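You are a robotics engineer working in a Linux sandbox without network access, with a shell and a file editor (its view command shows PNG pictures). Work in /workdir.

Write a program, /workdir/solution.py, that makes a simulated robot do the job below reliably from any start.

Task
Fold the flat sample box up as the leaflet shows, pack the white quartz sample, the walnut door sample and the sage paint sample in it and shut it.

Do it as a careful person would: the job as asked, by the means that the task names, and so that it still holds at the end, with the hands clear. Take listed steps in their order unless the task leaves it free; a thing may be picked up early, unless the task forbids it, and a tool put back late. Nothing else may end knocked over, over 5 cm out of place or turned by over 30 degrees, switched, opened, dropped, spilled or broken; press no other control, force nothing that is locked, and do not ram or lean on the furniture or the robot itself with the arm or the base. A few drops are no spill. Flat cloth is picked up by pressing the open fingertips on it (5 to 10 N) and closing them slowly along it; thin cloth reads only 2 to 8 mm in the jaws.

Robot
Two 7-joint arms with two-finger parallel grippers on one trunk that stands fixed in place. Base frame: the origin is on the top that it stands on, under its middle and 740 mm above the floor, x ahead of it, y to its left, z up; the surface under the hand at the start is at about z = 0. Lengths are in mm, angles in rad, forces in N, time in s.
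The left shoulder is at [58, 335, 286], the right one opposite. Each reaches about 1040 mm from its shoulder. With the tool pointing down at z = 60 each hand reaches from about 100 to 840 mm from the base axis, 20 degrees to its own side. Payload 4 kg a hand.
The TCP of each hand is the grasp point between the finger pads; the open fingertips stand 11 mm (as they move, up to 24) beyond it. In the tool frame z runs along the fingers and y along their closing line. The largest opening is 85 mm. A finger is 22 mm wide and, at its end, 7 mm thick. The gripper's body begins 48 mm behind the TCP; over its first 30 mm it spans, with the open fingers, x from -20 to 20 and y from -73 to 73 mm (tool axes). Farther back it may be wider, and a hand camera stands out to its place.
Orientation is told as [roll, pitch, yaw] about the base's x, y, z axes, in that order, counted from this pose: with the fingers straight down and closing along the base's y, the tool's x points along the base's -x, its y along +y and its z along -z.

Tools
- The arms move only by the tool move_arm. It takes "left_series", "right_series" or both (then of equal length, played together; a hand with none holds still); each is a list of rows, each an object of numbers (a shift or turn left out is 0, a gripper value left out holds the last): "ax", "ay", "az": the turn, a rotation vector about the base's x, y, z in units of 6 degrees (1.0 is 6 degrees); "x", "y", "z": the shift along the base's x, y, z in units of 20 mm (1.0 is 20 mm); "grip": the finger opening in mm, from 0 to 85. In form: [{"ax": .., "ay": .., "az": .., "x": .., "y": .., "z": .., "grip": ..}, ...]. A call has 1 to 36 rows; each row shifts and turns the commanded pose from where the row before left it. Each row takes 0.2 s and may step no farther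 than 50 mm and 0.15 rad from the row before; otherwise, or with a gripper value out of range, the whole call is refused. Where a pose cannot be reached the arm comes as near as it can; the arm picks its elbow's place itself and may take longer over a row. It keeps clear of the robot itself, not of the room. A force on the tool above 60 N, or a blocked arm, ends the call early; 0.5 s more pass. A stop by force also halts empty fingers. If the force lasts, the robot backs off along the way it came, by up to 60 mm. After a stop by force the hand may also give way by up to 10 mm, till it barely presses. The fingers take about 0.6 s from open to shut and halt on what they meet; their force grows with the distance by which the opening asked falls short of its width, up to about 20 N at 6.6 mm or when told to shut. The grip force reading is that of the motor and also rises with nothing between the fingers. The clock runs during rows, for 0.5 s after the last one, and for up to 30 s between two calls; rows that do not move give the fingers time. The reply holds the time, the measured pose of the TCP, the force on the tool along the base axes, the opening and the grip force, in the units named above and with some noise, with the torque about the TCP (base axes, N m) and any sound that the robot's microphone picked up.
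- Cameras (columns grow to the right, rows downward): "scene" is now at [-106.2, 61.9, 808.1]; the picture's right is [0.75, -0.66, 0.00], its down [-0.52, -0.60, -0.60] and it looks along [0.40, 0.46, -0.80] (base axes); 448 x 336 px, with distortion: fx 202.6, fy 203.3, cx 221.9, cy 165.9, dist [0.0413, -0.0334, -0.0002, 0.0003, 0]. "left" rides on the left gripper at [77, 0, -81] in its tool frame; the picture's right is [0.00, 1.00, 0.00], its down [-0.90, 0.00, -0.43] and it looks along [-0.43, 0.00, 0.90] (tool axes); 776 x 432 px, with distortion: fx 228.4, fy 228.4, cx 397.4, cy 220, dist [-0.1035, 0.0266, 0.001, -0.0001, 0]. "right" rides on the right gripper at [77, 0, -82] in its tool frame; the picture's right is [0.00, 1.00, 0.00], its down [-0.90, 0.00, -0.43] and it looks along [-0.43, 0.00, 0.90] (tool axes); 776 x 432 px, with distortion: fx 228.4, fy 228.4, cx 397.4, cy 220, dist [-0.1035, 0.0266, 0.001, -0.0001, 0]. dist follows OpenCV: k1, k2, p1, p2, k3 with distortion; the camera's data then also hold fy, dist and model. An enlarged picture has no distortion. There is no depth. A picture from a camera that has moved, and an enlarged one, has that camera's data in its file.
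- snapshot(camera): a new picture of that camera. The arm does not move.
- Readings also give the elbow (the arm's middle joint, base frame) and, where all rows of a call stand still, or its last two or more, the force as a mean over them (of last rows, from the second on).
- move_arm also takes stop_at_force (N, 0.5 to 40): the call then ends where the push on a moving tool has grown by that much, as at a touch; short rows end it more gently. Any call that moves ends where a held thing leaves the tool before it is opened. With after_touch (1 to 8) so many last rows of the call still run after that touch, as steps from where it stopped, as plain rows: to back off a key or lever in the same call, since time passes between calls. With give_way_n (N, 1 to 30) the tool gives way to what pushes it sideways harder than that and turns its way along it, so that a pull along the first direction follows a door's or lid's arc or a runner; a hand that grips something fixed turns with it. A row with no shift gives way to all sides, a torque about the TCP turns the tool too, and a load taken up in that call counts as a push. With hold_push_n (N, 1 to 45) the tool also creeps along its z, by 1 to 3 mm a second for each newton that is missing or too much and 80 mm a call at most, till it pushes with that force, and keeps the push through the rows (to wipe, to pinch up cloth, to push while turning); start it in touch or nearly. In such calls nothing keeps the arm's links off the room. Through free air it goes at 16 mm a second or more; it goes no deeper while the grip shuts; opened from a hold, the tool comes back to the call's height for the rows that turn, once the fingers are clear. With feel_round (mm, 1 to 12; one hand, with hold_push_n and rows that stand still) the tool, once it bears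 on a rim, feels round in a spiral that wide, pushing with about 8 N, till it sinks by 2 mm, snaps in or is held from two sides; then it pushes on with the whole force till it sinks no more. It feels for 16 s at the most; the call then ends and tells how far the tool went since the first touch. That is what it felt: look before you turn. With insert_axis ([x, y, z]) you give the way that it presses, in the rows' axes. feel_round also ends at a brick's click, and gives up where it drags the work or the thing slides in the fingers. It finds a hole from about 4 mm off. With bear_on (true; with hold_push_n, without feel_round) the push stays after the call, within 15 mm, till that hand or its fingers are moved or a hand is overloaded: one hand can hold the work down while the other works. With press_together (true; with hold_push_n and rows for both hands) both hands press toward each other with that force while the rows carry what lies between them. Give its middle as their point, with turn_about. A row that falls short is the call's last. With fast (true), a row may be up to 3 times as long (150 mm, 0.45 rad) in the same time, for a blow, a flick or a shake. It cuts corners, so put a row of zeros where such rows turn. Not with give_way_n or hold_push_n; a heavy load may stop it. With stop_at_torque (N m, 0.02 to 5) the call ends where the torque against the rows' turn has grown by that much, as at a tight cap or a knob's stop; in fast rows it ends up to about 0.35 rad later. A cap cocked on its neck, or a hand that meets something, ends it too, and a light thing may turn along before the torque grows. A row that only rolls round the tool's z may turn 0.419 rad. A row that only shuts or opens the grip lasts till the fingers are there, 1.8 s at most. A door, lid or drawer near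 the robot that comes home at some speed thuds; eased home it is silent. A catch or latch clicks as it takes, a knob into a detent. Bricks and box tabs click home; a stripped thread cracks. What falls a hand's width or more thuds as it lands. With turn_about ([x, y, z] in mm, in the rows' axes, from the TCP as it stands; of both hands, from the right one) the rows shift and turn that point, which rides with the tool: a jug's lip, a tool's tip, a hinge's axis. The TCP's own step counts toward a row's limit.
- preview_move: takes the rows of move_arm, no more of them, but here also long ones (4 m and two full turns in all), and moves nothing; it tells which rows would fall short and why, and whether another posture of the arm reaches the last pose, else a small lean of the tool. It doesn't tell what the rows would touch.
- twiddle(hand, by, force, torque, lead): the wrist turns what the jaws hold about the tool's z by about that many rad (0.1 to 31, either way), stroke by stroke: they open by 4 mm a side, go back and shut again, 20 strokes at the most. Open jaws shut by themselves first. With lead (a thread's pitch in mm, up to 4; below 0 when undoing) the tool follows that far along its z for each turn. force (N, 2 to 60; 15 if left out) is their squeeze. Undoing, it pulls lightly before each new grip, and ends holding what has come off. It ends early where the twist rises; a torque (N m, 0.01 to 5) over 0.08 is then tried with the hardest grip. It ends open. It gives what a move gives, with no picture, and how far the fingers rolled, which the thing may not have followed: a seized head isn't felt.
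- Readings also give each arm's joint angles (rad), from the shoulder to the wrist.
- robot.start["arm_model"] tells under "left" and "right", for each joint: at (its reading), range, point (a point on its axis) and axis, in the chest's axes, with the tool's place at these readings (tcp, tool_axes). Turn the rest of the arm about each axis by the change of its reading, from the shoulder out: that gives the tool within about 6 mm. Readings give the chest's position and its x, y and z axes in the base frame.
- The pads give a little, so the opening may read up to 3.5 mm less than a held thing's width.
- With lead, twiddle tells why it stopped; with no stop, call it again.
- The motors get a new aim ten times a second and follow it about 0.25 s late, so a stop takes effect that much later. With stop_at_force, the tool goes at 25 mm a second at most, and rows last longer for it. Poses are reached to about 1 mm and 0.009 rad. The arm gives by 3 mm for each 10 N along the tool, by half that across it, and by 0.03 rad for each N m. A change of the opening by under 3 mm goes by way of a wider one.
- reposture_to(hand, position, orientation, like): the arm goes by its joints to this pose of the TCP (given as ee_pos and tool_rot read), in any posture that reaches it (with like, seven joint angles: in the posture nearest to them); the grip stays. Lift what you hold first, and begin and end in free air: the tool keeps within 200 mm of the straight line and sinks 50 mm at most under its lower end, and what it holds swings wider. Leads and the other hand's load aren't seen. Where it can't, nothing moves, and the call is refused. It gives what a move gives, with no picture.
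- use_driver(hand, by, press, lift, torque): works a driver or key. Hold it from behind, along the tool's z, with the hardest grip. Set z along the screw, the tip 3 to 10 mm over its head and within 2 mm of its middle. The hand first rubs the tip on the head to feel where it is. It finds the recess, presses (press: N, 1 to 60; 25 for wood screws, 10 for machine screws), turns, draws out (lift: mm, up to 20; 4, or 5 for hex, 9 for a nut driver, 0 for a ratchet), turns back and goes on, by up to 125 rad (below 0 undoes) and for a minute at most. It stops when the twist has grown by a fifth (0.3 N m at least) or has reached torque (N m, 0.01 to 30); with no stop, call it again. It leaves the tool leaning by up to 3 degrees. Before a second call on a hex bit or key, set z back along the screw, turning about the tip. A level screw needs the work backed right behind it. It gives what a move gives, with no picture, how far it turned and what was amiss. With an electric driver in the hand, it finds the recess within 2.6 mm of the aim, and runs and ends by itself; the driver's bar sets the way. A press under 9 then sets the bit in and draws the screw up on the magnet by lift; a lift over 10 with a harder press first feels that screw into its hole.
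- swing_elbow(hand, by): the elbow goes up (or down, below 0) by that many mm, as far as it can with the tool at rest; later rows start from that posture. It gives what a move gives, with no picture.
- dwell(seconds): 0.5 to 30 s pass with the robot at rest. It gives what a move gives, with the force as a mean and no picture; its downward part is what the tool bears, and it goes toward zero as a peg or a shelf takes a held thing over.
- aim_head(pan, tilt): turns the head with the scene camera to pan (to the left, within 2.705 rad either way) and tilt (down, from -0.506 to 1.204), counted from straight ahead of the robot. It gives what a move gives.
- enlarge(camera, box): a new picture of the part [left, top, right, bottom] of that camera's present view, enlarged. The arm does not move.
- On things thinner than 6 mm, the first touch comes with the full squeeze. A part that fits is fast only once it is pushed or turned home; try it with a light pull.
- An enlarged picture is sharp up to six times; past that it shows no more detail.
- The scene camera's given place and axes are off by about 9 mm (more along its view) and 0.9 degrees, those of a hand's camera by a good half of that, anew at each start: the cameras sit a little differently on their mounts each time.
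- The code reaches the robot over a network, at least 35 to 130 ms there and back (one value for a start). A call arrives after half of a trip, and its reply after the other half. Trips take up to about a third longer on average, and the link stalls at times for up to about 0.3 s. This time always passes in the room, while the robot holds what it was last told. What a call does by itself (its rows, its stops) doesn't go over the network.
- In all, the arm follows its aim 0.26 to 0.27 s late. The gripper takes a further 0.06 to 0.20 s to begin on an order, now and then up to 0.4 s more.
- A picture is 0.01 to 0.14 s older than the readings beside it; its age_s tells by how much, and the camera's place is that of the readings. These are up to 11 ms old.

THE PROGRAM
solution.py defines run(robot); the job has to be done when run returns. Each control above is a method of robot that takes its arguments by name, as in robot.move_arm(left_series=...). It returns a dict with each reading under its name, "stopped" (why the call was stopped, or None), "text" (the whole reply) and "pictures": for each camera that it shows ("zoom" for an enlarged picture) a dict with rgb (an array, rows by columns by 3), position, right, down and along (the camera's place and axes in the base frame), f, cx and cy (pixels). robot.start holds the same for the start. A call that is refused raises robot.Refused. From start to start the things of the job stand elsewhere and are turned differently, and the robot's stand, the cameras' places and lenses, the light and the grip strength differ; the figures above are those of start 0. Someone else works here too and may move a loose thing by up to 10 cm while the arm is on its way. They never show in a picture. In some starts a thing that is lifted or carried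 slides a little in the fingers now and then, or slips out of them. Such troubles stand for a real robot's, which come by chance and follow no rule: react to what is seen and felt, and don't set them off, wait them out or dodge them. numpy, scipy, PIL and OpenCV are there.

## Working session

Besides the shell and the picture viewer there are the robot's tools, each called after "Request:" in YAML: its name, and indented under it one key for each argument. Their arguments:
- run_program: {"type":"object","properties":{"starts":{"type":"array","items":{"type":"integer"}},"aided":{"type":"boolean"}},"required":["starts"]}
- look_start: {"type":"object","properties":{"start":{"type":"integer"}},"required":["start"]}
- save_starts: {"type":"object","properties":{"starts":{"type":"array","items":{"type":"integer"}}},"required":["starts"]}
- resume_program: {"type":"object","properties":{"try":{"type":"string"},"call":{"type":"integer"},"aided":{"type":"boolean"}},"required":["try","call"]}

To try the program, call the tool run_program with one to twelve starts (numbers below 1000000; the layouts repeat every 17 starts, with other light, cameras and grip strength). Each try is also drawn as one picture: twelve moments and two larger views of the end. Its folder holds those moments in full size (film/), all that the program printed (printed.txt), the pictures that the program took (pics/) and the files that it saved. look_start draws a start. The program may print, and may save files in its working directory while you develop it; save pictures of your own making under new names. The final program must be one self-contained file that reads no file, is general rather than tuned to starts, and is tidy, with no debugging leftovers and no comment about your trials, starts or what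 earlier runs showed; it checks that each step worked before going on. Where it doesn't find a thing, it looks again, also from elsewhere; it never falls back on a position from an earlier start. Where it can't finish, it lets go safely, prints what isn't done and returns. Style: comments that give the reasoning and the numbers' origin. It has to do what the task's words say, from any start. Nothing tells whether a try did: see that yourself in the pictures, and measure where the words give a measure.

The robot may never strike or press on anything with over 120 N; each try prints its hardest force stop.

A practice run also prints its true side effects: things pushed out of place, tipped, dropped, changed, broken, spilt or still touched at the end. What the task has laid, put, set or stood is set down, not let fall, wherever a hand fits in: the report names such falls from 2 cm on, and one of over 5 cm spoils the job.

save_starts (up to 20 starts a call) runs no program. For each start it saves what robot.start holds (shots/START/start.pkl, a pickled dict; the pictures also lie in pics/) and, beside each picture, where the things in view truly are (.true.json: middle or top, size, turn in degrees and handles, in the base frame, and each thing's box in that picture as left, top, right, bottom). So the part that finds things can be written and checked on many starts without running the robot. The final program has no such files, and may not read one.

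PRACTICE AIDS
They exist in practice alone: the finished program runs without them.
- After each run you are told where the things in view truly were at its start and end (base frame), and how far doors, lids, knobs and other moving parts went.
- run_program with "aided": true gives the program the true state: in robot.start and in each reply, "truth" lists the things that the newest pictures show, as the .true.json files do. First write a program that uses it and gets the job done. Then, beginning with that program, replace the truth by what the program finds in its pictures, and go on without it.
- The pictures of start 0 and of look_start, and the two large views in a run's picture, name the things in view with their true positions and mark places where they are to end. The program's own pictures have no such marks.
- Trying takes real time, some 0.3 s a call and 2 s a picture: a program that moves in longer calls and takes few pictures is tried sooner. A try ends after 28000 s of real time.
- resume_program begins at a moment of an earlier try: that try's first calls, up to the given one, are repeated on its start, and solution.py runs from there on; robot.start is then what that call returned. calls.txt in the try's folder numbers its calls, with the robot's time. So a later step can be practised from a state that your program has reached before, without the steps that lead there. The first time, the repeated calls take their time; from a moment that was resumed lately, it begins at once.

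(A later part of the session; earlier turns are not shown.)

```bash
cd /workdir; cat dev/src/45_strokes.py
```

```text
# --------------------------------------------------------------------------- the strokes

HOVER = 78.0  # fingertip height that clears the standing walls
LEANS = (0, -12, 12, -24, 24, -34, 34)


def hold_ways(spots, beside):
    """Shut fingertips press the card on the table; they lean only the way that they are stiff."""
    def make(spot, heading, lean, roll):
        R = turn(UP, heading) @ turn(EY, lean) @ turn(UP, roll) @ TOOL_DOWN
        low = np.abs(R[2, :2]) @ TIP_HALF
        tip = np.array([(*spot, HOVER), (*spot, CARD)]) + low * UP
        return tip - TIP * R[:, 2], [R, R], [0, 0]

    choices = [(lean * 0.25 + lean ** 2 / 200 + 2 * (roll > 0), (spot, heading, lean, roll))
               for spot in spots for heading in range(0, 360, 30) for lean in (0, 14, 27, 38)
               for roll in (0, 180) if lean or not roll]
    return Ways(make, choices, beside, room=8.0)


class EdgeStroke:
    """Fingertips that work on a panel from beyond its free edge, narrow side first.

    Points are (way out from the crease, height) of the fingertips' foremost and lowest part.
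    """

    def __init__(self, name, along, lean, flip, opening=0.0, yaw=0.0):
        point, self.out, self.axis = crease(name)
        self.origin, self.opening = point * [1, 1, 0] + along * self.axis, opening
        slant = turn(UP, yaw) @ turn(self.out, lean)
        self.R = slant @ tool_axes(-UP, flip * self.axis)
        tips = tip_reach(opening) * self.R[:, 2]
        self.corners = tips + (np.outer([-1, 1], (opening / 2 + TIP_HALF[1]) * self.axis)
                               - TIP_HALF[0] * self.out) @ slant.T
        self.edge = ((tips @ self.axis) * self.axis + (self.corners @ self.out).min() * self.out
                     + self.corners[:, 2].min() * UP)

    def poses(self, points):
        points = np.array(points, float)
        P = self.origin + points[:, :1] * self.out + points[:, 1:] * UP - self.edge
        return P, np.repeat(self.R[None], len(P), 0), np.full(len(P), self.opening)


STRIDE_YAW = 6.0


def lifting_stroke(name, along, lean, flip):
    """How the fingertips begin to lift a flat panel. For the long front flap they stand apart, on
    either side of the gap between its tabs, and the one that the lean will raise is in front."""
    if name in ROLL:
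        return EdgeStroke(name, along, -lean / 8, flip, 36.0, STRIDE_YAW * np.sign(lean))
    return EdgeStroke(name, along, lean, flip)


def push_points(length, deepest, under=14.0):
    """Where the fingertips go to push a slightly raised panel over to `deepest` degrees.

    Up to the upright their side bears on the panel's edge, then their end on its back.
    """
    points = [(length + 14, 2.0), (length - 4, 2.0)]
    for a in np.radians(np.linspace(36, deepest, int((deepest - 36) / 9) + 2)):
        radius = length - under * np.clip((np.degrees(a) - 70) / 25, 0, 1)
        drop = under * np.clip((95 - np.degrees(a)) / 25, 0, 1)
        points.append((radius * np.cos(a) + CARD / 2 * np.sin(a),
                       CARD / 2 * (1 - np.cos(a)) + radius * np.sin(a) - drop))
    return points


def edge_ways(name, points, alongs, beside):
    """Ways to lift a flat panel and push it through `points`, from and to above the walls."""
    points = np.array(points, float)
    keys = points[np.linspace(0, len(points) - 1, 4).astype(int)]
    landing = [(keys[0, 0] + 8, HOVER), (keys[0, 0] + 8, 0)]
    keys = np.vstack([keys[1:], (keys[-1, 0], HOVER + 10)])

    def make(*choice):
        return map(np.concatenate, zip(lifting_stroke(name, *choice).poses(landing),
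                                       EdgeStroke(name, *choice).poses(keys)))

    return finger_ways(make, alongs, beside, (-12, 12) if name in ROLL else LEANS)


def ear_path(name, angles, sweep, heading, lean, roll):
    """The side of the shut fingers takes an ear round its upright crease, through `sweep`.

    The push also tips the side wall inward, and the ear's end then drags on the card under it.
    So the fingertips begin low and far out, and rise only once the ear is well on its way.
    """
    R = turn(UP, heading) @ turn(EY, lean) @ turn(UP, roll) @ TOOL_DOWN
    side, shift = panel_frames(angles)[PANELS[name][0]]
    point, out, axis = crease(name)
    fingers = np.array(list(itertools.product((-11, 11), (-7, 7), (0, -24)))) @ R.T
    tips = []
    for angle in sweep:
        share = np.clip(angle / 70, 0, 1)
        height = 17 + 8 * share
        point[1] = np.sign(point[1]) * (FLOOR_Y + height)
        fold = side @ turn(axis, angle)
        back = -fold[:, 2]
        standoff = CARD / 2 - (fingers @ back).min()
        tip = side @ point + shift + (45 - 7 * share) * fold @ out + standoff * back
        ends = fingers[::2]  # the corner that leads is at that height, and none is near the card
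        tips.append([*tip[:2], max(height - ends[np.argmin(ends @ back), 2], 8 - ends[:, 2].min())])
    tips = np.array([[*tips[0][:2], HOVER], *tips, [*tips[-1][:2], HOVER]])
    return tips - TIP * R[:, 2], np.repeat(R[None], len(tips), 0), np.zeros(len(tips))


def ear_ways(name, angles, sweep, beside):
    """Early in the sweep the fingertips have to lead: the hand may not lean over the ear."""
    side = panel_frames(angles)[PANELS[name][0]][0]
    backs = -(side @ turn(crease(name)[2], np.array([0.0, 40.0])))[:, :, 2]
    choices = [(lean * 0.25 + lean ** 2 / 80, (heading, lean, roll))
               for heading in range(0, 360, 30) for lean in (0, 14, 26)
               for roll in (0, 90, 180, 270) if lean or not roll
               if (backs @ turn(UP, heading) @ EX).min() * lean > -0.5]
    return Ways(lambda *choice: ear_path(name, angles, sweep, *choice), choices, beside)


def stand_path(name, along, lean, flip):
    """The side of the shut fingers pushes a side wall from outside to just past the upright."""
    return EdgeStroke(name, along, lean, flip).poses(
        [(24, HOVER), (24, 30), (-5, 30), (14, 34), (14, HOVER)])


def finger_ways(make, alongs, beside, leans=LEANS):
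    """Ways for a stroke that may be made anywhere along a crease, and leaning along it."""
    return Ways(make, [(abs(lean) * 0.2 + lean ** 2 / 150 + abs(along) * 0.04, (along, lean, flip))
                       for along in alongs for lean in leans for flip in (-1, 1)], beside)


def jaw_poses(name, lines, along, lean, flip):
    """Poses of jaws that close across a panel's crease, leaning along it by `lean`.

    Each line: the outer fingertip's place (out from the crease, height), the tool's tilt outward
    and the opening.
    """
    point, out, axis = crease(name)
    P, R = [], []
    for x, z, tilt, opening in lines:
        upright = turn(axis, -tilt) @ tool_axes(-UP, flip * out)
        middle = (point * [1, 1, 0] + along * axis + x * out + z * UP
                  - opening / 2 * flip * upright[:, 1])
        leaning = upright @ turn(EY, lean * flip)
        P.append(middle - TIP_HALF[0] * abs(np.sin(np.radians(lean))) * upright[:, 2] / 2
                 - tip_reach(opening) * leaning[:, 2])
        R.append(leaning)
    return np.array(P), np.array(R), np.array(lines, float)[:, 3]


def jaw_ways(name, lines, alongs, beside):
    choices = [(abs(lean) * 0.3 + lean ** 2 / 100 + abs(along) * 0.04, (along, lean, flip))
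               for along in alongs for lean in LEANS for flip in (-1, 1)]
    return Ways(lambda *choice: jaw_poses(name, lines, *choice), choices, beside)


def inner_wall_line(angles):
    """The inner wall's crease and its free edge, each as (out from the front crease, height)."""
    R, t = panel_frames(angles)["inner wall"]
    ends = np.array([(INNER_X, 0, CARD / 2), (INNER_END, 0, CARD / 2)]) @ R.T + t
    return ends[:, [0, 2]] - [FLOOR_X, 0]


def roll_lines(angles):
    """The tip of the inner finger pushes the front wall up and the inner wall over and down. The
    outer finger follows, and keeps the front wall up once the push begins to point outward."""
    def touch(wall, top, slope):
        root = inner_wall_line({"front wall": wall, "wall top": top})[0]
        sine, cosine = np.sin(np.radians(slope)), np.cos(np.radians(slope))
        return root + 32 * np.array([cosine, sine]) + CARD / 2 * np.array([sine, -cosine])

    start, top = angles.get("front wall", 0), angles.get("wall top", 0)
    bend = top + angles.get("inner wall", 0)
    across, along = np.array([0.866, -0.5]), np.array([0.5, 0.866])  # at a tilt of 30 degrees
    tips = [touch(wall, top, wall + bend) + 50 * across for wall in np.linspace(start, 90, 4)]
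    tips += [touch(90, slope - 100, slope) + 48 * across for slope in (120, 143)]
    tips = [tips[0] + 22 * across + 50 * along, tips[0] + 22 * across] + tips
    lines = [(*tip, 30, 43) for tip in tips]
    if bend > 55:  # it has been rolled before and has sprung back: the open jaws go round it
        lines = [(55, 100, 30, 85), (55, 34, 30, 85), (3, 36, 30, 85)]
    for slope in range(165, 226, 15):
        x, z = touch(90, min(slope - 100, 96), slope)
        tilt = np.interp(slope, [195, 255], [30, 0])
        outer = np.interp(slope, [165, 195], [6, CARD / 2])
        opening = (outer - x) / np.cos(np.radians(tilt))
        lines.append((outer, z - opening * np.sin(np.radians(tilt)), tilt, opening))
    # The tabs scrape over the floor before they reach their slots. The pads would hold the inner
    # wall down on it, so they shut on its very end.
    return lines + [(1.5, 15, 10, 30), (1.5, 6, 0, 30), (1.5, 6, 0, 10), (11.5, HOVER + 5, 0, 30)]


def seat_path(along, lean, flip):
    """The end of the shut fingers comes down across the wall top."""
    return EdgeStroke("front wall", along, lean, flip).poses([(-15.5, 88), (-15.5, 55)])


def grip_lines(name, angles):
    """Jaws come down over a standing wall and shut on it, half way up."""
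    if name == "front wall":
        middle = 3.35 - CARD - 3.7  # the roll is 9.7 mm thick, inward of its crease
    else:
        middle = 30 * np.cos(np.radians(angles[name]))
    return [(middle + 24, HOVER, 0, 48), (middle + 24, 25, 0, 48), (middle, 25, 0, 0)]


def lift_path(side, lean, flip):
    """The jaws take a standing wing and lift the lid by it, round the back wall's crease.

    They lean inward as the wing does: bent back to the upright, it would stay so.
    """
    point, _, axis = crease("back wall")
    _, out, wing_axis = crease(side + " lid wing")
    fold = turn(wing_axis, 103.0)
    grip = np.array([-238.0, SIDES[side] * LID_Y, CARD / 2]) + 14 * fold @ out
    P, R, opening = [], [], []
    for wall, above, width in ([(0, 64, 36), (0, 0, 36)] + [(a, 0, 0) for a in range(0, 51, 10)]
                               + [(50, 0, 36), (50, 45, 36)]):
        across = turn(axis, wall) @ fold[:, 2]
        down = turn(axis, lean + 0.4 * wall) @ -UP
        R.append(tool_axes(unit(down - (down @ across) * across), flip * across))
        tip = point + turn(axis, wall) @ (grip - point)
        P.append(tip - (tip_reach(width) + above) * R[-1][:, 2])
        opening.append(width)
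    return np.array(P), np.array(R), np.array(opening, float)


def lift_ways(beside):
    choices = [(abs(lean + 10) * 0.25 + (lean + 10) ** 2 / 150, (side, lean, flip))
               for side in SIDES for lean in (-20, -10, 0, 12) for flip in (-1, 1)]
    return Ways(lift_path, choices, beside)


def lid_slope(angles):
    """How steeply the lid's end stands over the back wall's crease."""
    directions = np.exp(1j * np.radians(np.cumsum([angles.get("back wall", 0), angles.get("lid", 0)])))
    return np.degrees(np.angle(directions @ [BACK, LID_LENGTH]))


def lid_point(slope):
    """Where a fingertip goes to push the lid from behind to this slope.

    It is (way out from the back wall's crease, height). Up to 90 degrees the back wall and the
    lid rise as one, with the finger's side at the lid's end. Then the wall stands against the
    ears and the lid goes on alone, with the finger's end on its back.
    """
    a, wall = np.radians([slope, min(slope, 90)])
    radius = np.interp(slope, [70, 95, 150], [LID_LENGTH, LID_LENGTH - 20, 124])
    drop = np.interp(slope, [70, 95], [17, 0])
    return np.array([BACK * np.cos(wall) + radius * np.cos(a) + CARD / 2 * np.sin(a), max(
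        BACK * np.sin(wall) + radius * np.sin(a) + CARD / 2 * (1 - np.cos(a)) - drop, 4)])


def slopes(start, end):
    return np.linspace(start, end, int(abs(end - start) / 7) + 2)


def upright_points(slope):
    """The shut fingers come down behind the lid's end, push it just past upright and go back."""
    rise = [lid_point(a) for a in slopes(slope - 4, 98)]
    back = [lid_point(a) for a in slopes(90, 40)]
    return np.array([rise[0] + (25, 90), rise[0] + (25, 0), *rise]), np.array(
        [*back, back[-1] + (30, 70)])


def shut_line(slope, opening=85.0):
    """The rear fingertip pushes the lid, whose end is between the open jaws. As the hand tilts
    forward, the front fingertip comes to stand before the flap, 10 mm above the flap's edge.
    Once the flap is in, the hand levels out, which keeps that fingertip above the wall top."""
    ahead = np.interp(slope, [TUCKED_SLOPE, SHUT_SLOPE], [0, 7])
    tilt = np.interp(slope, [110, 155, TUCKED_SLOPE, SHUT_SLOPE], [0, -18, -18, 6])
    return *(lid_point(slope) - (ahead, 0)), tilt, opening


def shut_lines(slope):
    x, z, *rest = shut_line(slope - 4)
    return [(x + 15, z + 70, *rest), (x + 15, z, *rest)] + [
        shut_line(a) for a in slopes(slope - 4, TUCK_SLOPE)]


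# The flap's edge comes down to the wall top at a slope of 166 degrees; at 170 it is well inside.
TUCK_SLOPE, TUCKED_SLOPE, SHUT_SLOPE = 160.0, 169.5, 181.0
# How deep each crease is folded. Held there for some seconds, card springs back to 0.6 of that.
# The sides yield only 162 degrees, as their ears then bear on the flat walls.
DEEPEST = {"side": 168.0, "ear": 156.0, "front wall": 84.0, "wing": 168.0, "flap": 140.0}
ALONGS = {"side": (0, -50, 50), "front wall": (0,), "wing": (0, -22, 22),
          "flap": (0, -35, 35)}
FLOOR_SPOTS = [(0, 0), (-50, -45), (-50, 45), (50, -45), (50, 45)]
LID_SPOTS = [(-240, 0), (-190, -40), (-190, 40), (-290, -40), (-290, 40), (-175, 0),
             (-250, -45), (-250, 45)]


def kind_of(name):
    return name if name in DEEPEST else name.split()[-1]


def edge_force(name):
    """The push (N) against a flat panel's edge whose friction then lifts it.

    A crease breaks at 0.22 N m, which takes 10 N on a short panel. The long front flap needs 3 N,
    and with more than 10 N it would buckle and break the wrong crease.
    """
    return 7.0 if name in ROLL else 15.0


def panel_length(name):
    """From a crease to the panel's free edge."""
    point, out, _ = crease(name)
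    return ((outline("inner wall" if name in ROLL else name) - point) @ out).max()


def make_step(kind, name, angles):
    """A step of this kind on the named panel, with the box standing as `angles` say."""
    if kind in ("lift", "upright", "shut"):
        moving = ["back wall", "lid"] + LID_FLAPS
    else:
        moving = ROLL if name in ROLL else [name] + [e for e in EARS if PANELS[e][0] == name]
    beside = raised_solids(angles, without=moving)
    stages, shove = [{name: 90}], None
    footing = outline("floor") * 0.8
    if kind in ("crease", "ear"):
        deepest = DEEPEST[kind_of(name)]
        stages = [{name: angle} for angle in (20, 40, 62, 90, deepest)]
    if kind == "crease":
        length, alongs = panel_length(name), ALONGS[kind_of(name)]
        work = edge_ways(name, push_points(length, deepest), alongs, beside)
        point, out, axis = crease(name)
        footing = np.vstack([footing] + [point + (length + 36) * out + a * axis for a in alongs])
        shove = -out * edge_force(name)
    elif kind == "ear":
        work = ear_ways(name, angles, [angles.get(name, 0) - 22, 40, 100, deepest], beside)
    elif kind == "stand":
        work = finger_ways(lambda *choice: stand_path(name, *choice), (0, -55, 55), beside)
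    elif kind == "roll":
        work = jaw_ways(name, roll_lines(angles), (0, -45, 45), beside)
        stages.append({name: 90, "wall top": 80})
    elif kind == "seat":
        work = finger_ways(seat_path, (0, -40, 40), beside)
    elif kind == "lift":
        work, stages = lift_ways(beside), [{name: 25}, {name: 50}]
    else:
        slope = lid_slope(angles)
        if kind == "upright":
            keys = np.vstack(upright_points(slope))
            keys = np.vstack([keys[0], keys[1::2]])
            work = finger_ways(lambda *choice: EdgeStroke(name, *choice).poses(keys), (0, -45, 45), beside)
        else:
            lines = shut_lines(slope)
            lines = lines[:2] + lines[2::3] + [shut_line(a, 65) for a in (TUCK_SLOPE, TUCKED_SLOPE, SHUT_SLOPE)]
            work = jaw_ways("back wall", lines, (0, -35, 35), beside)
        stages = [{"back wall": 62}, {"back wall": 92, "lid": 12}]
    if name in LID_FLAPS:
        footing = np.vstack([footing, outline("lid")])
    stages = [angles] + [{**angles, **stage} for stage in stages]
    swept = sum((raised_solids(stage, set(PANELS) - set(moving)) for stage in stages[1:]),
                raised_solids(angles))
    hold = None if kind in ("seat", "shut") else hold_ways(
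        LID_SPOTS if name in LID_FLAPS else FLOOR_SPOTS, swept)
    return Step(work, hold, stages, footing, shove)


# The samples, measured in pictures; and their places in the box (x, y, turn). The first lies
# across at the back, where the gap between the ears leaves room for a finger. That keeps all
# three 10 mm from where the lid's flap and wings come down, with a finger's room between them.
SAMPLE_HALF = np.array([50.0, 24.0, 10.0])
BERTHS = {"white quartz sample": np.array([-56.0, 0.0, 90.0]),
          "walnut door sample": np.array([25.0, -32.0, 0.0]),
          "sage paint sample": np.array([25.0, 32.0, 0.0])}
OVER_WALLS = 67.0
HIGH = 120.0  # a sample is lifted this far if there is no low way for it


def sample_solid(spot):
    return solid((*spot[:2], SAMPLE_HALF[2]), SAMPLE_HALF, turn(UP, spot[2]))


def grasp_poses(spots, heights, lean, flip):
    """The TCP's poses for a sample held at these spots and heights: the jaws across it, the
    fingertips 5 mm above its underside."""
    R = turn(UP, 90 - 90 * flip) @ turn(EY, lean) @ TOOL_DOWN
    P = (5 + abs(R[2, 0]) * TIP_HALF[0]) * UP - tip_reach(48) * R[:, 2]
    turned, shift = placed(spots)
    return turned @ P + shift + np.outer(heights, UP), turned @ R


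def grasp_ways(spot, floor, opening, beside):
    """Ways to take a sample up from a spot, or to put it down there.

    In the box the hand leans little, and the spheres round its knuckles, which stand out beyond
    them, may graze a wall.
    """
    leans, room = ((0, -14, 14), -4.0) if floor else ((0, -14, 14, -28, 28), 0.0)
    return Ways(lambda *grasp: (*grasp_poses([spot] * 2, [floor + HOVER, floor], *grasp), [opening] * 2),
                [(abs(lean) * 0.5, (lean, flip)) for lean in leans for flip in (1, -1)], beside, room)


def sight_ways(lens, target, distances):
    """Poses in which a hand's camera has the target in the part of its view above the fingers."""
    def make(heading, lean, distance):
        R = turn(UP, heading) @ turn(EY, lean) @ TOOL_DOWN
        P = target - R @ (lens + distance * turn(EY, -15) @ UP)
        return [P, P], [R, R], [85, 85]

    return Ways(make, [((distance - distances[0]) / 12 + (15 - lean) * 0.3, (heading, lean, distance))
                       for distance in distances for heading in range(0, 360, 30)
                       for lean in (15, -3, -20, -35)])


def pack_step(name, angles, workers=HANDS):
    work = grasp_ways(BERTHS[name], CARD, 56.0, raised_solids(angles))
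    return Step(work, None, [angles], outline("floor"), workers=workers)


def after(kind, name, angles):
    """The angles that a step is expected to leave."""
    rest = {"side": 90, "ear": 90, "front wall": 42, "wing": 98, "flap": 80}
    if kind == "crease":
        ears = {ear: -41 for ear in EARS if PANELS[ear][0] == name}
        return {**angles, name: rest[kind_of(name)], **ears}
    if kind == "ear":
        return {**angles, name: rest["ear"], PANELS[name][0]: 81}
    return {**angles, **{
        "stand": {name: 89},
        "roll": dict.fromkeys(ROLL + EARS[::2], 90), "lift": {name: 13}, "upright": {name: 36},
        "seat": {}, "pack": {}, "shut": {"back wall": 90, "lid": 90}}[kind]}


def outcomes(kind, name, angles):
    """For the hinges that a step turns, rows of the settings that it may leave, well done or not.

    From one setting to the next, the panel's edge moves by 3 to 4 mm.
    """
    def row(hinge, low, high, step=4.0):
        return [{hinge: angle} for angle in np.arange(low, high, step)]

    if kind in ("roll", "seat"):
        rolled = {"front wall": 90, "wall top": 84, "inner wall": 95}
        return [[{hinge: share * angle for hinge, angle in rolled.items()} for share in np.linspace(0.2, 1, 50)]]
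    if kind in ("lift", "upright"):
        return [row(name, 0, 70, 1.0)]
    if kind == "shut":
        # Unless its flap is in, the lid springs back, and so does the back wall.
        slopes_ = np.arange(26, 184, 1.3)
        walls = np.interp(slopes_, [26, 52, 102, 140], [26, 52, 52, 90])
        return [[{"back wall": wall, "lid": slope - wall} for wall, slope in zip(walls, slopes_)]]
    if kind == "ear":
        return [row(PANELS[name][0], 66, 102), row(name, -60, 120)]
    if kind == "pack":
        return []
    if name in ROLL:
        return [row(name, 0, 70, 2.0), row("wall top", 0, 44)]
    return [row(name, 0, 165 if name.endswith("side") else 125)] + [row(ear, -60, 10) for ear in EARS if PANELS[ear][0] == name and kind == "crease"]


def shortfall(kind, name, angles):
    """By how many degrees a step's fold is less than the steps after it need."""
    if kind == "shut":
        return 175 - angles["back wall"] - angles.get("lid", 0)
    least = {"side": 75, "front wall": 24, "flap": 68, "wing": 86,
             "ear": 82, "stand": 86, "roll": 80, "seat": 0, "lift": 8, "upright": 26}
    return least[kind_of(name) if kind == "crease" else kind] - angles.get(name, 0)


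def all_outcomes(angles):
    """Rows of settings for every hinge that has been folded, each round its last known one."""
    return [[{name: angles[name] + by} for by in np.arange(-40, 41, 4.0)]
            for name in PANELS if abs(angles.get(name, 0)) > 8]


TRAY_STEPS = [("crease", "right side"), ("crease", "left side"), ("ear", "right back ear"),
              ("ear", "right front ear"), ("stand", "right side"), ("ear", "left front ear"),
              ("ear", "left back ear"), ("stand", "left side"), ("crease", "front wall"),
              ("roll", "front wall"), ("seat", "front wall")]
LID_STEPS = [("crease", name) for name in LID_FLAPS] + [("lift", "back wall"),
                                                         ("upright", "back wall")]
STEPS = TRAY_STEPS + LID_STEPS + [("pack", name) for name in BERTHS] + [("shut", "lid")]
```

```bash
cd /workdir; cat dev/src/65_crew.py
```

```text
# --------------------------------------------------------------------------- the two hands at work

OVER_LEAFLET = 330.0  # a TCP this high clears the leaflet, whose top is at 265 mm


class Crew:
    """Brings the hands to their places at the box, and the box and the samples to theirs."""

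    def __init__(self, robot):
        self.hands = Hands(robot)
        self.arms = self.hands.arms
        self.seen = Eyes(self.hands)
        self.rng = np.random.default_rng(0)
        self.holder = None  # the hand that holds the box
        self.carrier = None  # the hand that holds a sample
        self.missing = set()  # samples that are not where they were last seen
        self.sought = set()  # those that have been looked for during the present step

    # ---- getting into place

    def box_solids(self):
        return raised_solids(self.seen.angles).moved(*placed(self.seen.place))

    def obstacles(self, but=None):
        return self.seen.room.solids + self.seen.sample_solids(but)

    def around(self, hand):
        """Everything that this arm has to pass, the other arm too."""
        other = OTHER[hand]
        return (self.obstacles() + self.box_solids()
                + arm_solids(self.arms[other], self.hands.joints(other), self.hands.grip[other]))

    def in_room(self, poses):
        """Poses of the box's frame in the robot's."""
        turned, shift = placed(self.seen.place)
        return poses[0] @ turned.T + shift, turned @ poses[1], poses[2]

    def posture_for(self, hand, poses, swivel, around):
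        """A posture from which the arm, left to itself, goes through the poses; and its spheres."""
        arm = self.arms[hand]
        starts = arm.postures(poses[0][0], poses[1][0], swivel)
        P, R, opening = densify(*poses, 20.0, 0.1)
        paths, kept = arm.follow(starts, P, R)
        room = posture_room(arm, paths, opening, around, working=True).min(1)
        spare = np.minimum(arm.joint_room(paths).min(1), arm.joint_room(starts))
        good = np.flatnonzero(kept.all(1) & (room > MARGIN / 2) & (spare > JOINT_MARGIN))
        if not len(good):
            return None
        best = min(good, key=lambda i: np.abs(starts[i] - self.hands.joints(hand)).max())
        return starts[best], arm.spheres(paths[best], opening)

    def let_go(self):
        """Takes the holding hand off the box."""
        if self.holder:
            hand, self.holder = self.holder, None
            self.hands.aim[hand] = self.hands.pose(hand)
            # The arm's sideways strain is taken off first, or it would drag the box along.
            at = self.hands.aim[hand][0] + self.hands.give(hand) @ (self.hands.force(hand) * [1, 1, 0]) * [1, 1, 0]
            self.hands.must_move(hand, at + np.outer([6, 55], UP))
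            self.note("let go", hand)
            self.hands.must_move(hand, at + HOVER * UP)

    def rest_postures(self, hand):
        """Postures with the elbow high and the hand hanging, turned to all sides."""
        signs, roll = self.arms[hand].signs, self.hands.joints(hand)[6]
        return np.array([np.r_[np.array([a, lift, 0, bend, 0, wrist]) * signs[:6], np.clip(roll, -2.6, 2.6)]
                         for a in np.radians(range(-165, 166, 15))
                         for lift, bend, wrist in ((0, 1.5, 1.4), (-0.35, 1.75, 1.5), (-0.2, 1.0, 1.85))])

    def make_way(self, hand, swept):
        """Moves an idle arm out of the spheres that the other one is going to sweep."""
        arm, now = self.arms[hand], self.hands.joints(hand)
        rests = np.vstack([now, self.rest_postures(hand)])
        swept = swept.reshape(1, -1, 3)
        gaps = gap_between(arm.spheres(rests, self.hands.grip[hand]), RADII, swept,
                           np.tile(RADII, swept.shape[1] // len(RADII)))[:, 0]
        if gaps[0] > 2 * ARM_GAP:
            return
        room = posture_room(arm, rests, self.hands.grip[hand], self.around(hand))
        cost = np.abs(rests - now).max(1) - np.minimum(gaps, 200) / 200 - np.minimum(room, 60) / 60
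        for i in np.argsort(cost):
            if i and gaps[i] > 3 * ARM_GAP and room[i] > 2 * MARGIN:
                if self.hands.travel(hand, rests[i], self.around(hand), self.rng):
                    return
        raise NoRoute(f"the {hand} arm finds no place to wait in")

    def keep_off(self, hand, points):
        """Moves an idle arm away if the box is going to pass through these points near it."""
        balls = self.arms[hand].spheres(self.hands.joints(hand), self.hands.grip[hand])
        points = points.reshape(1, -1, 3)
        if gap_between(balls[None], RADII, points, np.zeros(points.shape[1]))[0, 0] < 2 * MARGIN:
            self.make_way(hand, np.concatenate([balls[None]] * 2))

    def go_to(self, hand, posture, opening, load=0.0):
        """Travels there; if the other arm is idle and bars the way, it steps aside first."""
        other, arm = OTHER[hand], self.arms[hand]
        for way in (posture, joint_line(self.hands.joints(hand), posture)):
            if self.holder != other:
                self.make_way(other, arm.spheres(way, opening or self.hands.grip[hand]))
            if self.hands.travel(hand, posture, self.around(hand), self.rng, opening, load):
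                return
        raise NoRoute(f"the {hand} arm finds no route")

    def view_from_elsewhere(self, hand, points, earlier, distances=(300, 370, 440)):
        """Takes a hand to where its camera sees most of these points, and from another side than
        the earlier views did; gives its picture, or None."""
        lens, around = self.seen.lens(hand), self.around(hand)
        ways = sight_ways(lens, points.mean(0), distances)
        still = self.obstacles() + self.box_solids()
        numbers, swivels, scores, _ = ways.rate(self.arms[hand], np.zeros(3),
                                                around if self.holder else still, Solids(), 2.5 * MARGIN)
        R = ways.R[numbers, 0]
        lenses = ways.P[numbers, 0] + R @ lens
        rays = points - lenses[:, None]
        x, y, z = np.moveaxis(rays @ R, -1, 0)
        passed = lenses[:, None, None] + rays[:, :, None] * np.linspace(0.2, 0.85, 12)[:, None]
        shown = ((np.abs(y) < 1.2 * z) & (x < 0.25 * z) & (x > -0.85 * z)
                 & (around.distance(passed).min(-1) > 0))
        worth = scores + 60 * shown.mean(1) - np.linalg.norm(lenses - self.hands.pose(hand)[0], axis=1) / 40
        for view in earlier:
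            turned = 1 - R[:, :, 1] @ view.axes[:, 0]
            worth -= 25 * np.exp(-turned) + 25 * np.exp(-np.linalg.norm(lenses - view.origin, axis=1) / 120)
        for i in np.argsort(-worth)[:8]:
            found = self.posture_for(hand, ways.path(numbers[i], np.zeros(3)), swivels[i], still)
            if found:
                try:
                    self.go_to(hand, found[0], 85.0)
                    return self.seen.view(hand)
                except NoRoute:
                    continue
        return None

    def survey(self):
        """Finds the leaflet, the table, the blank and the samples, and the cameras' mounts.

        The head's pictures show things to some 20 mm, which is enough to move the hands about.
        """
        seen = self.seen
        far = [seen.view(camera, self.hands.robot.start) for camera in CAMERAS]
        far += seen.head_views((-0.9, 0.9, 0.0))
        seen.find_leaflet(far)
        seen.find_room(far, 20.0)
        seen.find_blank(far)
        seen.find_room(far, 20.0)
        self.trace("first", seen.leaflet.place, seen.place, seen.room.edges[:, 2])
        for hand in HANDS:
            self.hands.shift(hand, max(OVER_LEAFLET - self.hands.pose(hand)[0][2], 0) * UP, step=25.0)
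        taken, close = [], []
        for hand in HANDS * 8:
            view = self.view_from_elsewhere(hand, on_places(box_points({}, 120.0), seen.place),
                                            [v for v in taken if v.camera == hand])
            if view is None:
                continue
            taken.append(view)
            before = seen.place.copy()
            if not seen.seek_box([view]):
                self.trace("lost")
                seen.find_blank([view, *seen.head_views((-0.9, 0.9, 0.0))])
                continue
            self.trace("close", seen.place)
            close = (close if misplacement(seen.place, before) < 28 else []) + [view]
            if all(sum(v.camera == h for v in close) >= 3 for h in HANDS):
                if seen.calibrate(close, [v for v in far if v.camera == "scene"]):
                    break
                self.trace("disagree", [seen.box.borne_out([view]) for view in close])
                close = close[2:]
        else:
            raise Trouble("the flat box is not to be found")
        self.trace("leaflet", seen.follow_leaflet(far + taken), seen.leaflet.place)
        seen.find_room(far + taken, 0.0)
        for name in BERTHS:
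            if not self.find_sample(name, taken, far[-3:]):
                raise Trouble(f"the {name} is not to be found")
            self.trace(name, seen.samples[name], len(taken))

    def view_of(self, points, earlier, distances=(300, 370, 440)):
        """A new picture of these points, by whichever free hand can get one; or None."""
        for hand in sorted(HANDS, key=lambda h: np.linalg.norm(self.hands.pose(h)[0] - points.mean(0))):
            view = hand != self.holder and self.view_from_elsewhere(hand, points, earlier, distances)
            if view:
                return view
        return None

    def find_sample(self, name, near, far):
        """Looks for a sample, from ever new places, till a near picture shows it; False if none
        does. The pictures that it takes are added to `near`."""
        seen, tried = self.seen, []
        last = [seen.loose[name]] if name in seen.loose else []
        for _ in range(10):
            if near and seen.follow_sample(name, near):
                return True
            seen.prepare(near + far, name)
            for spot in [*last, *seen.likely_spots(name, near + far), *seen.least_seen(near + far)]:
                target = spot * [1, 1, 0] + 20 * UP
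                if all(np.linalg.norm(target - other) > 90 for other in tried):
                    tried.append(target)
                    view = self.view_of(target + rectangle(50, 50), near[-1:], (260, 330, 400))
                    if view:
                        near.append(view)
                        break
        return False

    def find_missing(self):
        """Finds the samples that have gone from their places. One that is not seen anywhere else
        may only have been hidden, and is looked for again when a hand gets to its place."""
        while self.missing:
            self.let_go()
            name = self.missing.pop()
            self.sought.add(name)
            self.trace("missing", name, self.find_sample(name, [], list(self.seen.head_views((-0.9, 0.9, 0.0)))))

    def find_box(self):
        """Looks for the box from above, and measures all its folds anew."""
        seen, views = self.seen, []
        self.let_go()
        for hand in HANDS:
            self.hands.shift(hand, max(OVER_LEAFLET - self.hands.pose(hand)[0][2], 0) * UP, step=25.0)
        for _ in range(6):
            view = self.view_of(on_places(box_points(seen.angles, 120.0), seen.place), views)
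            views = views[-1:] + [view] * bool(view)
            if view and seen.seek_box(views):
                try:
                    if seen.follow_box(views, all_outcomes(seen.angles)) or len(views) > 1:
                        return
                except Moved:
                    continue
        raise Trouble("the box is not to be found")

    def look(self, hand, worked=()):
        """Follows the box in the hands' pictures, this hand's first. Hinges that a stroke has
        turned are looked at from elsewhere too, till there is no doubt about them."""
        seen, views = self.seen, []
        moving = [name for options in worked for name in options[0]]
        for camera in (hand, OTHER[hand]) + (None, None) * bool(worked):
            view = seen.view(camera) if camera else self.view_of(
                on_places(box_points(seen.angles, 40.0, moving), seen.place), views, (240, 300, 370))
            if view is None:
                break
            views.append(view)
            try:
                sure = seen.follow_box(views, worked)
            except Moved:
                self.trace("contradicted", seen.debug[2])
                self.find_box()
                break
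            if sure:
                break
        self.missing.update(name for name in set(seen.loose) - self.sought if seen.is_gone(name, views[0]))
        self.trace("look", len(views))

    def look_at_box(self, hand):
        """The last look before a hand goes down to the box."""
        before, pose = self.seen.place.copy(), self.hands.pose(hand)[0]
        self.look(hand)
        if misplacement(self.seen.place, before) > 20 or np.linalg.norm(self.hands.pose(hand)[0] - pose) > 5:
            raise Moved("the box has been moved")
        if self.missing:
            raise Moved("a sample has been moved")

    def join(self, ways, rated, least=-np.inf):
        """Brings the free hand to the start of one of its rated ways, while the holding hand
        stays where it is; tells which way, or None."""
        hand, place = OTHER[self.holder], self.seen.place
        holding = self.arms[self.holder].spheres(self.hands.joints(self.holder),
                                                 self.hands.grip[self.holder])[None]
        numbers, swivels, scores, balls = rated
        if not len(numbers):
            return None
        gaps = gap_between(balls.reshape(len(balls), -1, 3), np.tile(RADII, balls.shape[1]),
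                           holding, RADII)[:, 0]
        order = np.argsort(-scores - np.minimum(gaps, 40) / 2)
        for i in order[((gaps > ARM_GAP / 2) & (scores > least))[order]][:10]:
            found = self.posture_for(hand, ways.path(numbers[i], place), swivels[i], self.obstacles())
            if (found and gap_between(found[1], RADII, holding, RADII).min() > ARM_GAP / 2
                    and self.hands.travel(hand, found[0], self.around(hand), self.rng,
                                          ways.opening[numbers[i], 0])):
                return numbers[i]
        return None

    def hold_suits(self, step):
        """Whether the holding hand can stay where it is for this step."""
        if (not self.holder or step.hold is None or self.hands.force(self.holder)[2] < 18
                or step.shove is not None and np.linalg.norm(step.shove) > 10):
            return False
        R, t = placed(self.seen.place)
        P, rot = self.hands.pose(self.holder)
        spots = step.hold.tips[:, -1]
        balls = (self.arms[self.holder].spheres(self.hands.joints(self.holder), 0) - t) @ R
        return (np.linalg.norm(spots - R.T @ (P + TIP * rot[:, 2] - t), axis=1).min() < 20
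                and (step.hold.beside.distance(balls) - RADII)[FINGER_SPHERES:].min() > 6)
< truncated lines 293-401 >
...len(path) - 1) + scores[i] / 2
                         - 4 * np.abs(starts[i] - self.hands.joints(hand)).max())
                found.append((worth, hand, ways, numbers[i], starts[i], q[i, :passed[i] + 4]))
        return max(found, key=lambda grip: grip[0])[1:] if found else None

    def slide(self, path, points):
        """Takes the box along as much of the path as one grip allows; tells how many places."""
        grip = self.plan_grip(path)
        if not grip:
            raise Trouble("no hand can take the box by a wall")
        hand, ways, way, posture, q = grip
        path = path[:len(q) - 3]
        self.make_way(OTHER[hand], self.arms[hand].spheres(q[::2], 48.0))
        self.keep_off(OTHER[hand], on_places(points, path[::3]))
        self.go_to(hand, posture, ways.opening[way, 0])
        self.look_at_box(hand)
        P, R, opening = ways.path(way, self.seen.place)
        self.hands.must_move(hand, P[0], R[0], opening[0], step=20.0)
        self.come_down(hand, P[1])
        self.hands.must_move(hand, P[2], R[2], 0)
        self.hands.wait(hand, 3)
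        self.note("gripped", hand)
        if self.hands.width(hand) < 0.8:
            raise Trouble("the jaws missed the wall")
        turned, shift = placed(path)
        P, R = turned @ ways.P[way, -1] + shift, turned @ ways.R[way, -1]
        self.hands.must_move(hand, P, R, 0)
        self.note("slid", hand)
        self.seen.box.place = path[-1]
        self.hands.set_grip(hand, 40)
        self.hands.must_move(hand, P[-1] + (HOVER - 20) * UP, step=25.0)
        self.look(hand, [options for side in SIDES if self.seen.angles.get(side + " side", 0) > 102
                         for options in outcomes("crease", side + " side", self.seen.angles)])
        if misplacement(self.seen.place, path[-1]) > 20:
            raise Moved("the box has slipped in the jaws")
        return len(path) - 1

    # ---- carrying samples

    def clear(self, points, place):
        """Carries aside the samples that lie near these points, which the box is going to pass:
        if there is room for that, well away from its coming place."""
        points = points.reshape(-1, 3)

        def liking(spots):
            return (np.minimum(spatial.cKDTree(points[:, :2]).query(spots[:, :2])[0], 160)
                    + np.minimum(np.linalg.norm(spots[:, :2] - place[:2], axis=1), 520) / 2)

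        for name, spot in list(self.seen.loose.items()):
            if Solids([sample_solid(spot)]).distance(points * [1, 1, 0]).min() < 22:
                self.relocate(name, liking, points)

    def bring_near(self, name, hand):
        """Puts a sample where this hand takes it with ease: at half an arm's length, in the open."""
        def liking(spots):
            span = np.linalg.norm((spots - self.arms[hand].shoulder)[:, :2], axis=1)
            room = self.seen.room.solids.distance(spots + 150 * UP)
            moved = np.linalg.norm((spots - self.seen.loose[name])[:, :2], axis=1)
            return np.minimum(room, 150) - np.clip(np.abs(span - 450) - 60, 0, None) * 2 + np.minimum(moved, 60)

        self.relocate(name, liking)

    def relocate(self, name, liking, points=np.zeros((0, 3))):
        """Carries a sample to a well-liked free spot of the table, off the box and these points."""
        room, here, spots = self.seen.room, self.seen.loose[name], Lanes.SPOTS
        points = np.vstack([points, on_places(box_points(self.seen.angles), self.seen.place)])
        apart = spatial.cKDTree(points[:, :2]).query(spots[:, :2])[0]
        # A sample reaches 55 mm from its middle, and the open jaws do about as far.
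        spare = np.min([room.on_table(spots) - 45, room.solids.distance(spots + 10 * UP) - 70,
                        self.seen.sample_solids(name).distance(spots) - 60, apart - 62], 0)
        spare[spatial.Delaunay(points[:, :2]).find_simplex(spots[:, :2]) >= 0] = -1
        goals = []
        for hand in self.takers(name):
            worth = liking(spots) - self.lanes(name, hand).costs / 8 + 6 * np.minimum(spare, 22)
            span = np.linalg.norm((spots - self.arms[hand].shoulder)[:, :2], axis=1)
            left = np.flatnonzero((spare > 0) & (span > 280) & (span < 690))
            while len(left):
                best = left[np.argmax(worth[left])]
                goals.append((worth[best], hand, spots[best, :2]))
                left = left[np.linalg.norm(spots[left] - spots[best], axis=1) > 70]
        goals = sorted(goals, key=lambda goal: -goal[0])[:16]
        for low, (_, hand, spot), turned in itertools.product((True, False), goals, (0, 90)):
            if self.carry(name, hand, np.array([*spot, here[2] + turned]), 0.0, low):
                return
        raise OutOfReach(f"there is no other place for the {name}")

    def lanes(self, name, hand):
        return Lanes(self.seen.room, self.box_solids(), self.arms[hand], self.seen.loose[name])

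    def in_box(self, spot):
        return np.abs(inside(self.seen.place, spot)[:2]).max() < FLOOR_Y

    def opening_for(self, name, spot):
        """The jaws pass a sample by 12 mm a side, or by 4.5 mm where room is scarce."""
        flanks = on_places(rectangle(TIP_HALF[0], SAMPLE_HALF[1]) + SAMPLE_HALF[2] * UP, spot)
        room = (self.seen.sample_solids(name) + self.box_solids()).distance(flanks).min()
        return 57.0 if room < 26 or self.in_box(spot) else 72.0

    def grasps(self, name, hand, spot, floor):
        """The ways for a hand to hold a sample on this spot: {(lean, flip): (score, swivel)}."""
        box = self.box_solids()
        ways = grasp_ways(spot, floor, self.opening_for(name, spot), self.seen.sample_solids(name) + box)
        numbers, swivels, scores, _ = ways.rate(self.arms[hand], np.zeros(3), self.seen.room.solids,
                                                box, MARGIN)
        return {ways.choices[n]: (score, swivel)
                for n, swivel, score in reversed(list(zip(numbers, swivels, scores)))}

    def takers(self, name):
        """The hands that can take a sample up, the better one first."""
        found = {hand: self.grasps(name, hand, self.seen.loose[name], self.seen.heights[name]) for hand in HANDS}
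        return sorted((hand for hand in HANDS if found[hand]),
                      key=lambda hand: max(found[hand].values()), reverse=True)

    def carry_line(self, name, goal, lane, grasp):
        """Places and heights of a sample on its way: low, but over whatever lies between."""
        start, box = self.seen.loose[name], self.box_solids()
        gone = np.r_[0, np.cumsum(np.linalg.norm(np.diff(lane, axis=0), axis=1) + 0.1)]
        t = np.linspace(0, 1, int(np.hypot(gone[-1], 2 * (goal - start)[2]) / 15) + 3)
        line = np.column_stack([*(np.interp(t, gone / gone[-1], c) for c in lane.T),
                                start[2] + t * (goal - start)[2]])
        body = on_places(np.array(list(itertools.product((-52, -26, 0, 26, 52), (-36, 0, 36), (0, 25)))), line)
        balls = hand_spheres(*grasp_poses(line, np.zeros(len(line)), *grasp), 56.0)
        around, levels = self.obstacles(name) + box, np.r_[16, 34, OVER_WALLS + np.arange(0, 160, 20)]
        free = np.array([(around.distance(body + z * UP).min(1) > 11)
                         & ((box.distance(balls + z * UP) - HAND_RADII)[:, FINGER_SPHERES:].min(1) > -5)
                         for z in levels])
        if not free[-1].all() or self.seen.room.on_table(line).min() < 30:
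            return None
        return line, ndimage.maximum_filter1d(levels[(~np.minimum.accumulate(free[::-1])).sum(0)], 5)

    def plan_carry(self, name, hand, goal, floor, low):
        """A grasp that suits both ends, the goal's turn for it, the postures and the way between.

        A low way, from which a sample that slips does not fall far, follows a lane. Else the arm
        travels as it does empty.
        """
        arm, room = self.arms[hand], self.seen.room.solids
        start, lying_on = self.seen.loose[name], self.seen.heights[name]
        least = start[2] + wrap(goal[2] - start[2], 180)
        takes, options = self.grasps(name, hand, start, lying_on), []
        for yaw in least, least - 180 * np.sign(least - start[2] + 1e-6):
            end = np.array([*goal[:2], yaw])
            puts = self.grasps(name, hand, end, floor)
            options += [(takes[grasp][0] + puts[grasp][0] - abs(yaw - start[2]) / 20, grasp, end,
                         takes[grasp][1], puts[grasp][1]) for grasp in takes if grasp in puts]
        options = sorted(options, key=lambda option: -option[0])[:8]
        if not low:
            for _, grasp, end, *swivels in options:
                found = [self.posture_for(hand, (*grasp_poses([spot] * 2, [HIGH, z], *grasp), [56.0] * 2),
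                                          swivel, room)
                         for spot, z, swivel in zip((start, end), (lying_on, floor), swivels)]
                if all(found):
                    return grasp, end, found[0][0], np.vstack([f[1] for f in found]), found[1][0]
            return None
        routes = []
        for lane in self.lanes(name, hand).lines_to(goal) if options else ():
            for score, grasp, end, swivel, _ in options:
                route = self.carry_line(name, end, lane, grasp)
                if route:
                    risk = np.clip(route[1] - OVER_WALLS, 0, None).sum() / 20 + len(route[1]) / 3
                    routes.append((score - risk, grasp, end, swivel, route))
        for _, grasp, end, swivel, (line, heights) in sorted(routes, key=lambda route: -route[0]):
            P, R = grasp_poses([start, start, *line, end, end],
                               [HOVER, lying_on, *heights, floor, HOVER], *grasp)
            if (arm.elbow(P, R, swivel)[2].min() > MARGIN
                    and (room.distance(hand_spheres(P, R, 56.0)) - HAND_RADII).min() > MARGIN):
                found = self.posture_for(hand, (P, R, 56.0), swivel, room)
                if found:
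                    return grasp, end, *found, (line, heights)
        return None

    def carry(self, name, hand, goal, floor, low):
        """Takes a sample to `goal` on a floor of that height; False if this hand cannot."""
        plan = self.plan_carry(name, hand, goal, floor, low)
        if not plan:
            return False
        grasp, end, posture, swept, between = plan
        hands, seen = self.hands, self.seen
        self.let_go()
        self.make_way(OTHER[hand], swept[::2])
        self.go_to(hand, posture, self.opening_for(name, seen.loose[name]))
        spot = self.take_up(name, hand, grasp)
        try:
            if low:
                line, heights = between
                hands.must_move(hand, *grasp_poses([spot, *line[1:]], heights, *grasp), step=18.0)
            else:
                hands.must_move(hand, *grasp_poses([spot], [HIGH], *grasp), step=25.0)
                seen.loose[name] = end
                try:
                    self.go_to(hand, between, None, load=60.0)
                except NoRoute:
                    self.set_down(name, hand, grasp, spot, seen.heights[name])
                    return False
            self.set_down(name, hand, grasp, end, floor)
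        except Trouble:
            seen.loose[name] = np.r_[hands.pose(hand)[0][:2], end[2]]
            seen.heights[name] = CARD * self.in_box(seen.loose[name])
            raise
        return True

    def take_up(self, name, hand, grasp):
        """Shuts the jaws on a sample, and tells where it lay. As it may be moved at the last
        moment, the hand looks at it once more from just above its top."""
        hands, seen = self.hands, self.seen
        for first in (True, False):
            before = seen.loose[name]
            if not seen.follow_sample(name, [seen.view(hand)]) and first:
                self.missing.add(name)
                raise Moved(f"the {name} is not where it was")
            spot = seen.loose[name]
            self.trace("sample", first, spot - before)
            if misplacement(spot, before) > 12:
                raise Moved(f"the {name} has been moved")
            (P,), (R,) = grasp_poses([spot], [seen.heights[name] + 26], *grasp)
            hands.must_move(hand, P, R, step=18.0)
        self.missing.add(name)  # till it is set down
        self.come_down(hand, P - 26 * UP)
        hands.set_grip(hand, 0)
        self.note("grasped", hand)
        if not self.holds_sample(hand):
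            raise Moved(f"the jaws did not shut on the {name}")
        self.carrier = hand
        return spot

    def holds_sample(self, hand):
        return abs(self.hands.width(hand) - (2 * SAMPLE_HALF[1] - 1)) < 4

    def set_down(self, name, hand, grasp, spot, floor):
        """Lowers a sample till it stands on the floor, lets go, and looks where it lies.

        Room is scarce in the box. So the hand first looks at the box and at the sample, which may
        have slid in the jaws; and if it then comes down on an edge, it tries a little farther on.
        """
        hands, seen = self.hands, self.seen
        held, berth = spot, inside(seen.place, spot)
        for nudge in (0, 3, 6) if floor else (0,):
            if floor:
                hands.must_move(hand, *grasp_poses([held], [OVER_WALLS], *grasp), step=18.0)
                seen.loose[name], seen.heights[name] = held, OVER_WALLS
                view = seen.view(hand)
                seen.follow_box([view])
                seen.follow_sample(name, [view])
                slid = inside(held, seen.loose[name]) * EX
                self.trace("in hand", inside(held, seen.loose[name]))
                spot = outside(seen.place, berth + nudge * np.array([1, np.sign(round(berth[1] / 20)), 0]))
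                held = outside(spot, -slid)
                hands.must_move(hand, *grasp_poses([held], [OVER_WALLS], *grasp), step=18.0)
            (P,), (R,) = grasp_poses([held], [floor], *grasp)
            why = hands.move(hand, P - 10 * UP, R, step=5.0, stop_at_force=4.0)
            self.note("down", hand)
            if not self.holds_sample(hand) or why and "left the tool" in why:
                raise Moved(f"the {name} has slipped out of the jaws")
            if not why:
                seen.room.cut_off(spot, seen.place)
                raise Trouble(f"there is nothing under the {name}")
            if hands.pose(hand)[0][2] < P[2] + 13:
                break
        else:
            raise Trouble(f"the {name} does not get down to its place")
        seen.loose[name], seen.heights[name] = spot, floor
        hands.set_grip(hand, self.opening_for(name, spot))
        self.carrier = None
        hands.must_move(hand, P + HOVER * UP, step=25.0)
        view = seen.view(hand)
        if seen.follow_sample(name, [view]) or not seen.is_gone(name, view):
            self.missing.discard(name)
        self.trace("laid", inside(spot, seen.loose[name]), name in self.missing)
```

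```bash
cd /workdir; sed -n 290,405p dev/src/65_crew.py
```

```text
        balls = (self.arms[self.holder].spheres(self.hands.joints(self.holder), 0) - t) @ R
        return (np.linalg.norm(spots - R.T @ (P + TIP * rot[:, 2] - t), axis=1).min() < 20
                and (step.hold.beside.distance(balls) - RADII)[FINGER_SPHERES:].min() > 6)

    def take_places(self, step):
        """Puts one hand on the box and the other at the start of its stroke; returns that hand
        and the choice of its way."""
        room, place = self.obstacles(), self.seen.place
        pairs = step.pairs(self.arms, place, room)
        if self.hold_suits(step) and pairs:
            hand = OTHER[self.holder]
            best = max(step.rate_work(self.arms, h, place, room, MARGIN)[2].max(initial=-1e3)
                       for h in HANDS)
            way = self.join(step.work, step.rate_work(self.arms, hand, place, room, MARGIN), best - 14)
            if way is not None:
                self.look_at_box(hand)
                return hand, step.work.choices[way]
        self.let_go()
        postures = {}

        def posture(hand, ways, way, swivel):
            key = hand, id(ways), way, swivel
            if key not in postures and len(postures) < 40:
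                postures[key] = self.posture_for(hand, ways.path(way, place), swivel, room)
            return postures.get(key)

        for _, hand, way, swivel, hold, hold_swivel in pairs:
            work = posture(hand, step.work, way, swivel)
            if not work:
                continue
            if hold is None:
                self.make_way(OTHER[hand], work[1])
                self.keep_off(OTHER[hand], on_places(step.points, place))
                break
            press = posture(OTHER[hand], step.hold, hold, hold_swivel)
            if press and gap_between(work[1], RADII, press[1], RADII).min() > ARM_GAP / 2:
                self.go_to(OTHER[hand], press[0], 0)
                self.look_at_box(OTHER[hand])
                self.press(OTHER[hand], step.hold, hold)
                break
        else:
            raise OutOfReach("the arms cannot get at it")
        self.go_to(hand, work[0], step.work.opening[way, 0])
        self.look_at_box(hand)
        return hand, step.work.choices[way]

    def come_down(self, hand, P, R=None):
        """Goes down to a pose, ready to stop at anything that has been put in the way."""
        why = self.hands.move(hand, P, R, step=5.0, stop_at_force=6.0)
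        if why and self.hands.pose(hand)[0][2] > P[2] + 5:
            raise Moved(f"the {hand} hand was stopped on its way down: {why}")

    def press(self, hand, ways, way):
        P, R, _ = ways.path(way, self.seen.place)
        self.hands.must_move(hand, P[0], R[0], step=30.0)
        self.come_down(hand, P[1] + UP)
        self.holder = hand
        self.hold_down()

    def hold_down(self, sideways=np.zeros(3)):
        force = self.hands.bear_down(self.holder, HOLD_FORCE, 8, sideways, bear_on=True)
        self.note("bear", self.holder)
        if force < 14:
            raise Trouble("the holding hand does not bear on the box")

    # ---- sliding the box

    def shift_box(self, steps, shunned):
        """Slides the box to where the first of these steps, and more if possible, can be done."""
        self.let_go()
        seen = self.seen
        slides = Slides(seen.room, self.arms, seen.angles, seen.place, Solids(map(sample_solid, seen.loose.values())))
        for index in itertools.islice(slides.best_for(steps, shunned, self.rng), 12):
            path = rest = slides.path(index)
            for _ in range(4):
                grip = len(rest) > 1 and self.plan_grip(rest)
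                rest = rest[len(grip[-1]) - 4:] if grip else rest
            self.trace("slide", path[0], path[-1], len(path), len(rest))
            if len(rest) == 1:
                break
        else:
            raise Trouble("there is no place on the table where the arms can get at it")
        self.clear(on_places(slides.points, path), path[-1])
        while len(path) > 1:
            path = path[self.slide(path, slides.points):]

    def plan_grip(self, path):
        """The grip on a standing wall that takes the box farthest along the path, or None."""
        angles, room = self.seen.angles, self.seen.room.solids
        turned, shift = placed(path)
        raised = raised_solids(angles).moved(turned[0], shift[0])
        found = []
        for wall, hand in itertools.product(standing_walls(angles), HANDS):
            ways = jaw_ways(wall, grip_lines(wall, angles), (0, -45, 45),
                            raised_solids(angles, without=ROLL if wall in ROLL else [wall]))
            arm = self.arms[hand]
            rated = ways.rate(arm, path[0], room, raised, MARGIN)
            numbers, swivels, scores, _ = (a[spread(len(a), 24)] for a in rated)
            if not len(numbers):
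                continue
            starts = np.vstack([arm.postures(*(a[0] for a in ways.path(n, path[0])[:2]), swivel)
                                for n, swivel in zip(numbers, swivels)])
            numbers, scores = np.repeat(numbers, 2), np.repeat(scores, 2)
            P = np.einsum("kij,nj->nki", turned, ways.P[numbers, -1]) + shift
            R = turned @ ways.R[numbers, -1][:, None]
            down = P[:, :1] + np.array([54.0, 36.0, 18.0])[:, None] * UP
            q, kept = arm.follow(starts, np.concatenate([down, P], 1),
                                 np.concatenate([R[:, :1]] * 3 + [R], 1))
            free = (posture_room(arm, q, 48.0, room, working=True) > MARGIN) & kept
            passed = np.cumprod(free & (arm.joint_room(q) > JOINT_MARGIN), 1).sum(1) - 4
            for i in np.flatnonzero((passed > 0) & (arm.joint_room(starts) > JOINT_MARGIN)):
                worth = (6 * passed[i] + 40 * (passed[i] == len(path) - 1) + scores[i] / 2
                         - 4 * np.abs(starts[i] - self.hands.joints(hand)).max())
                found.append((worth, hand, ways, numbers[i], starts[i], q[i, :passed[i] + 4]))
        return max(found, key=lambda grip: grip[0])[1:] if found else None
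```

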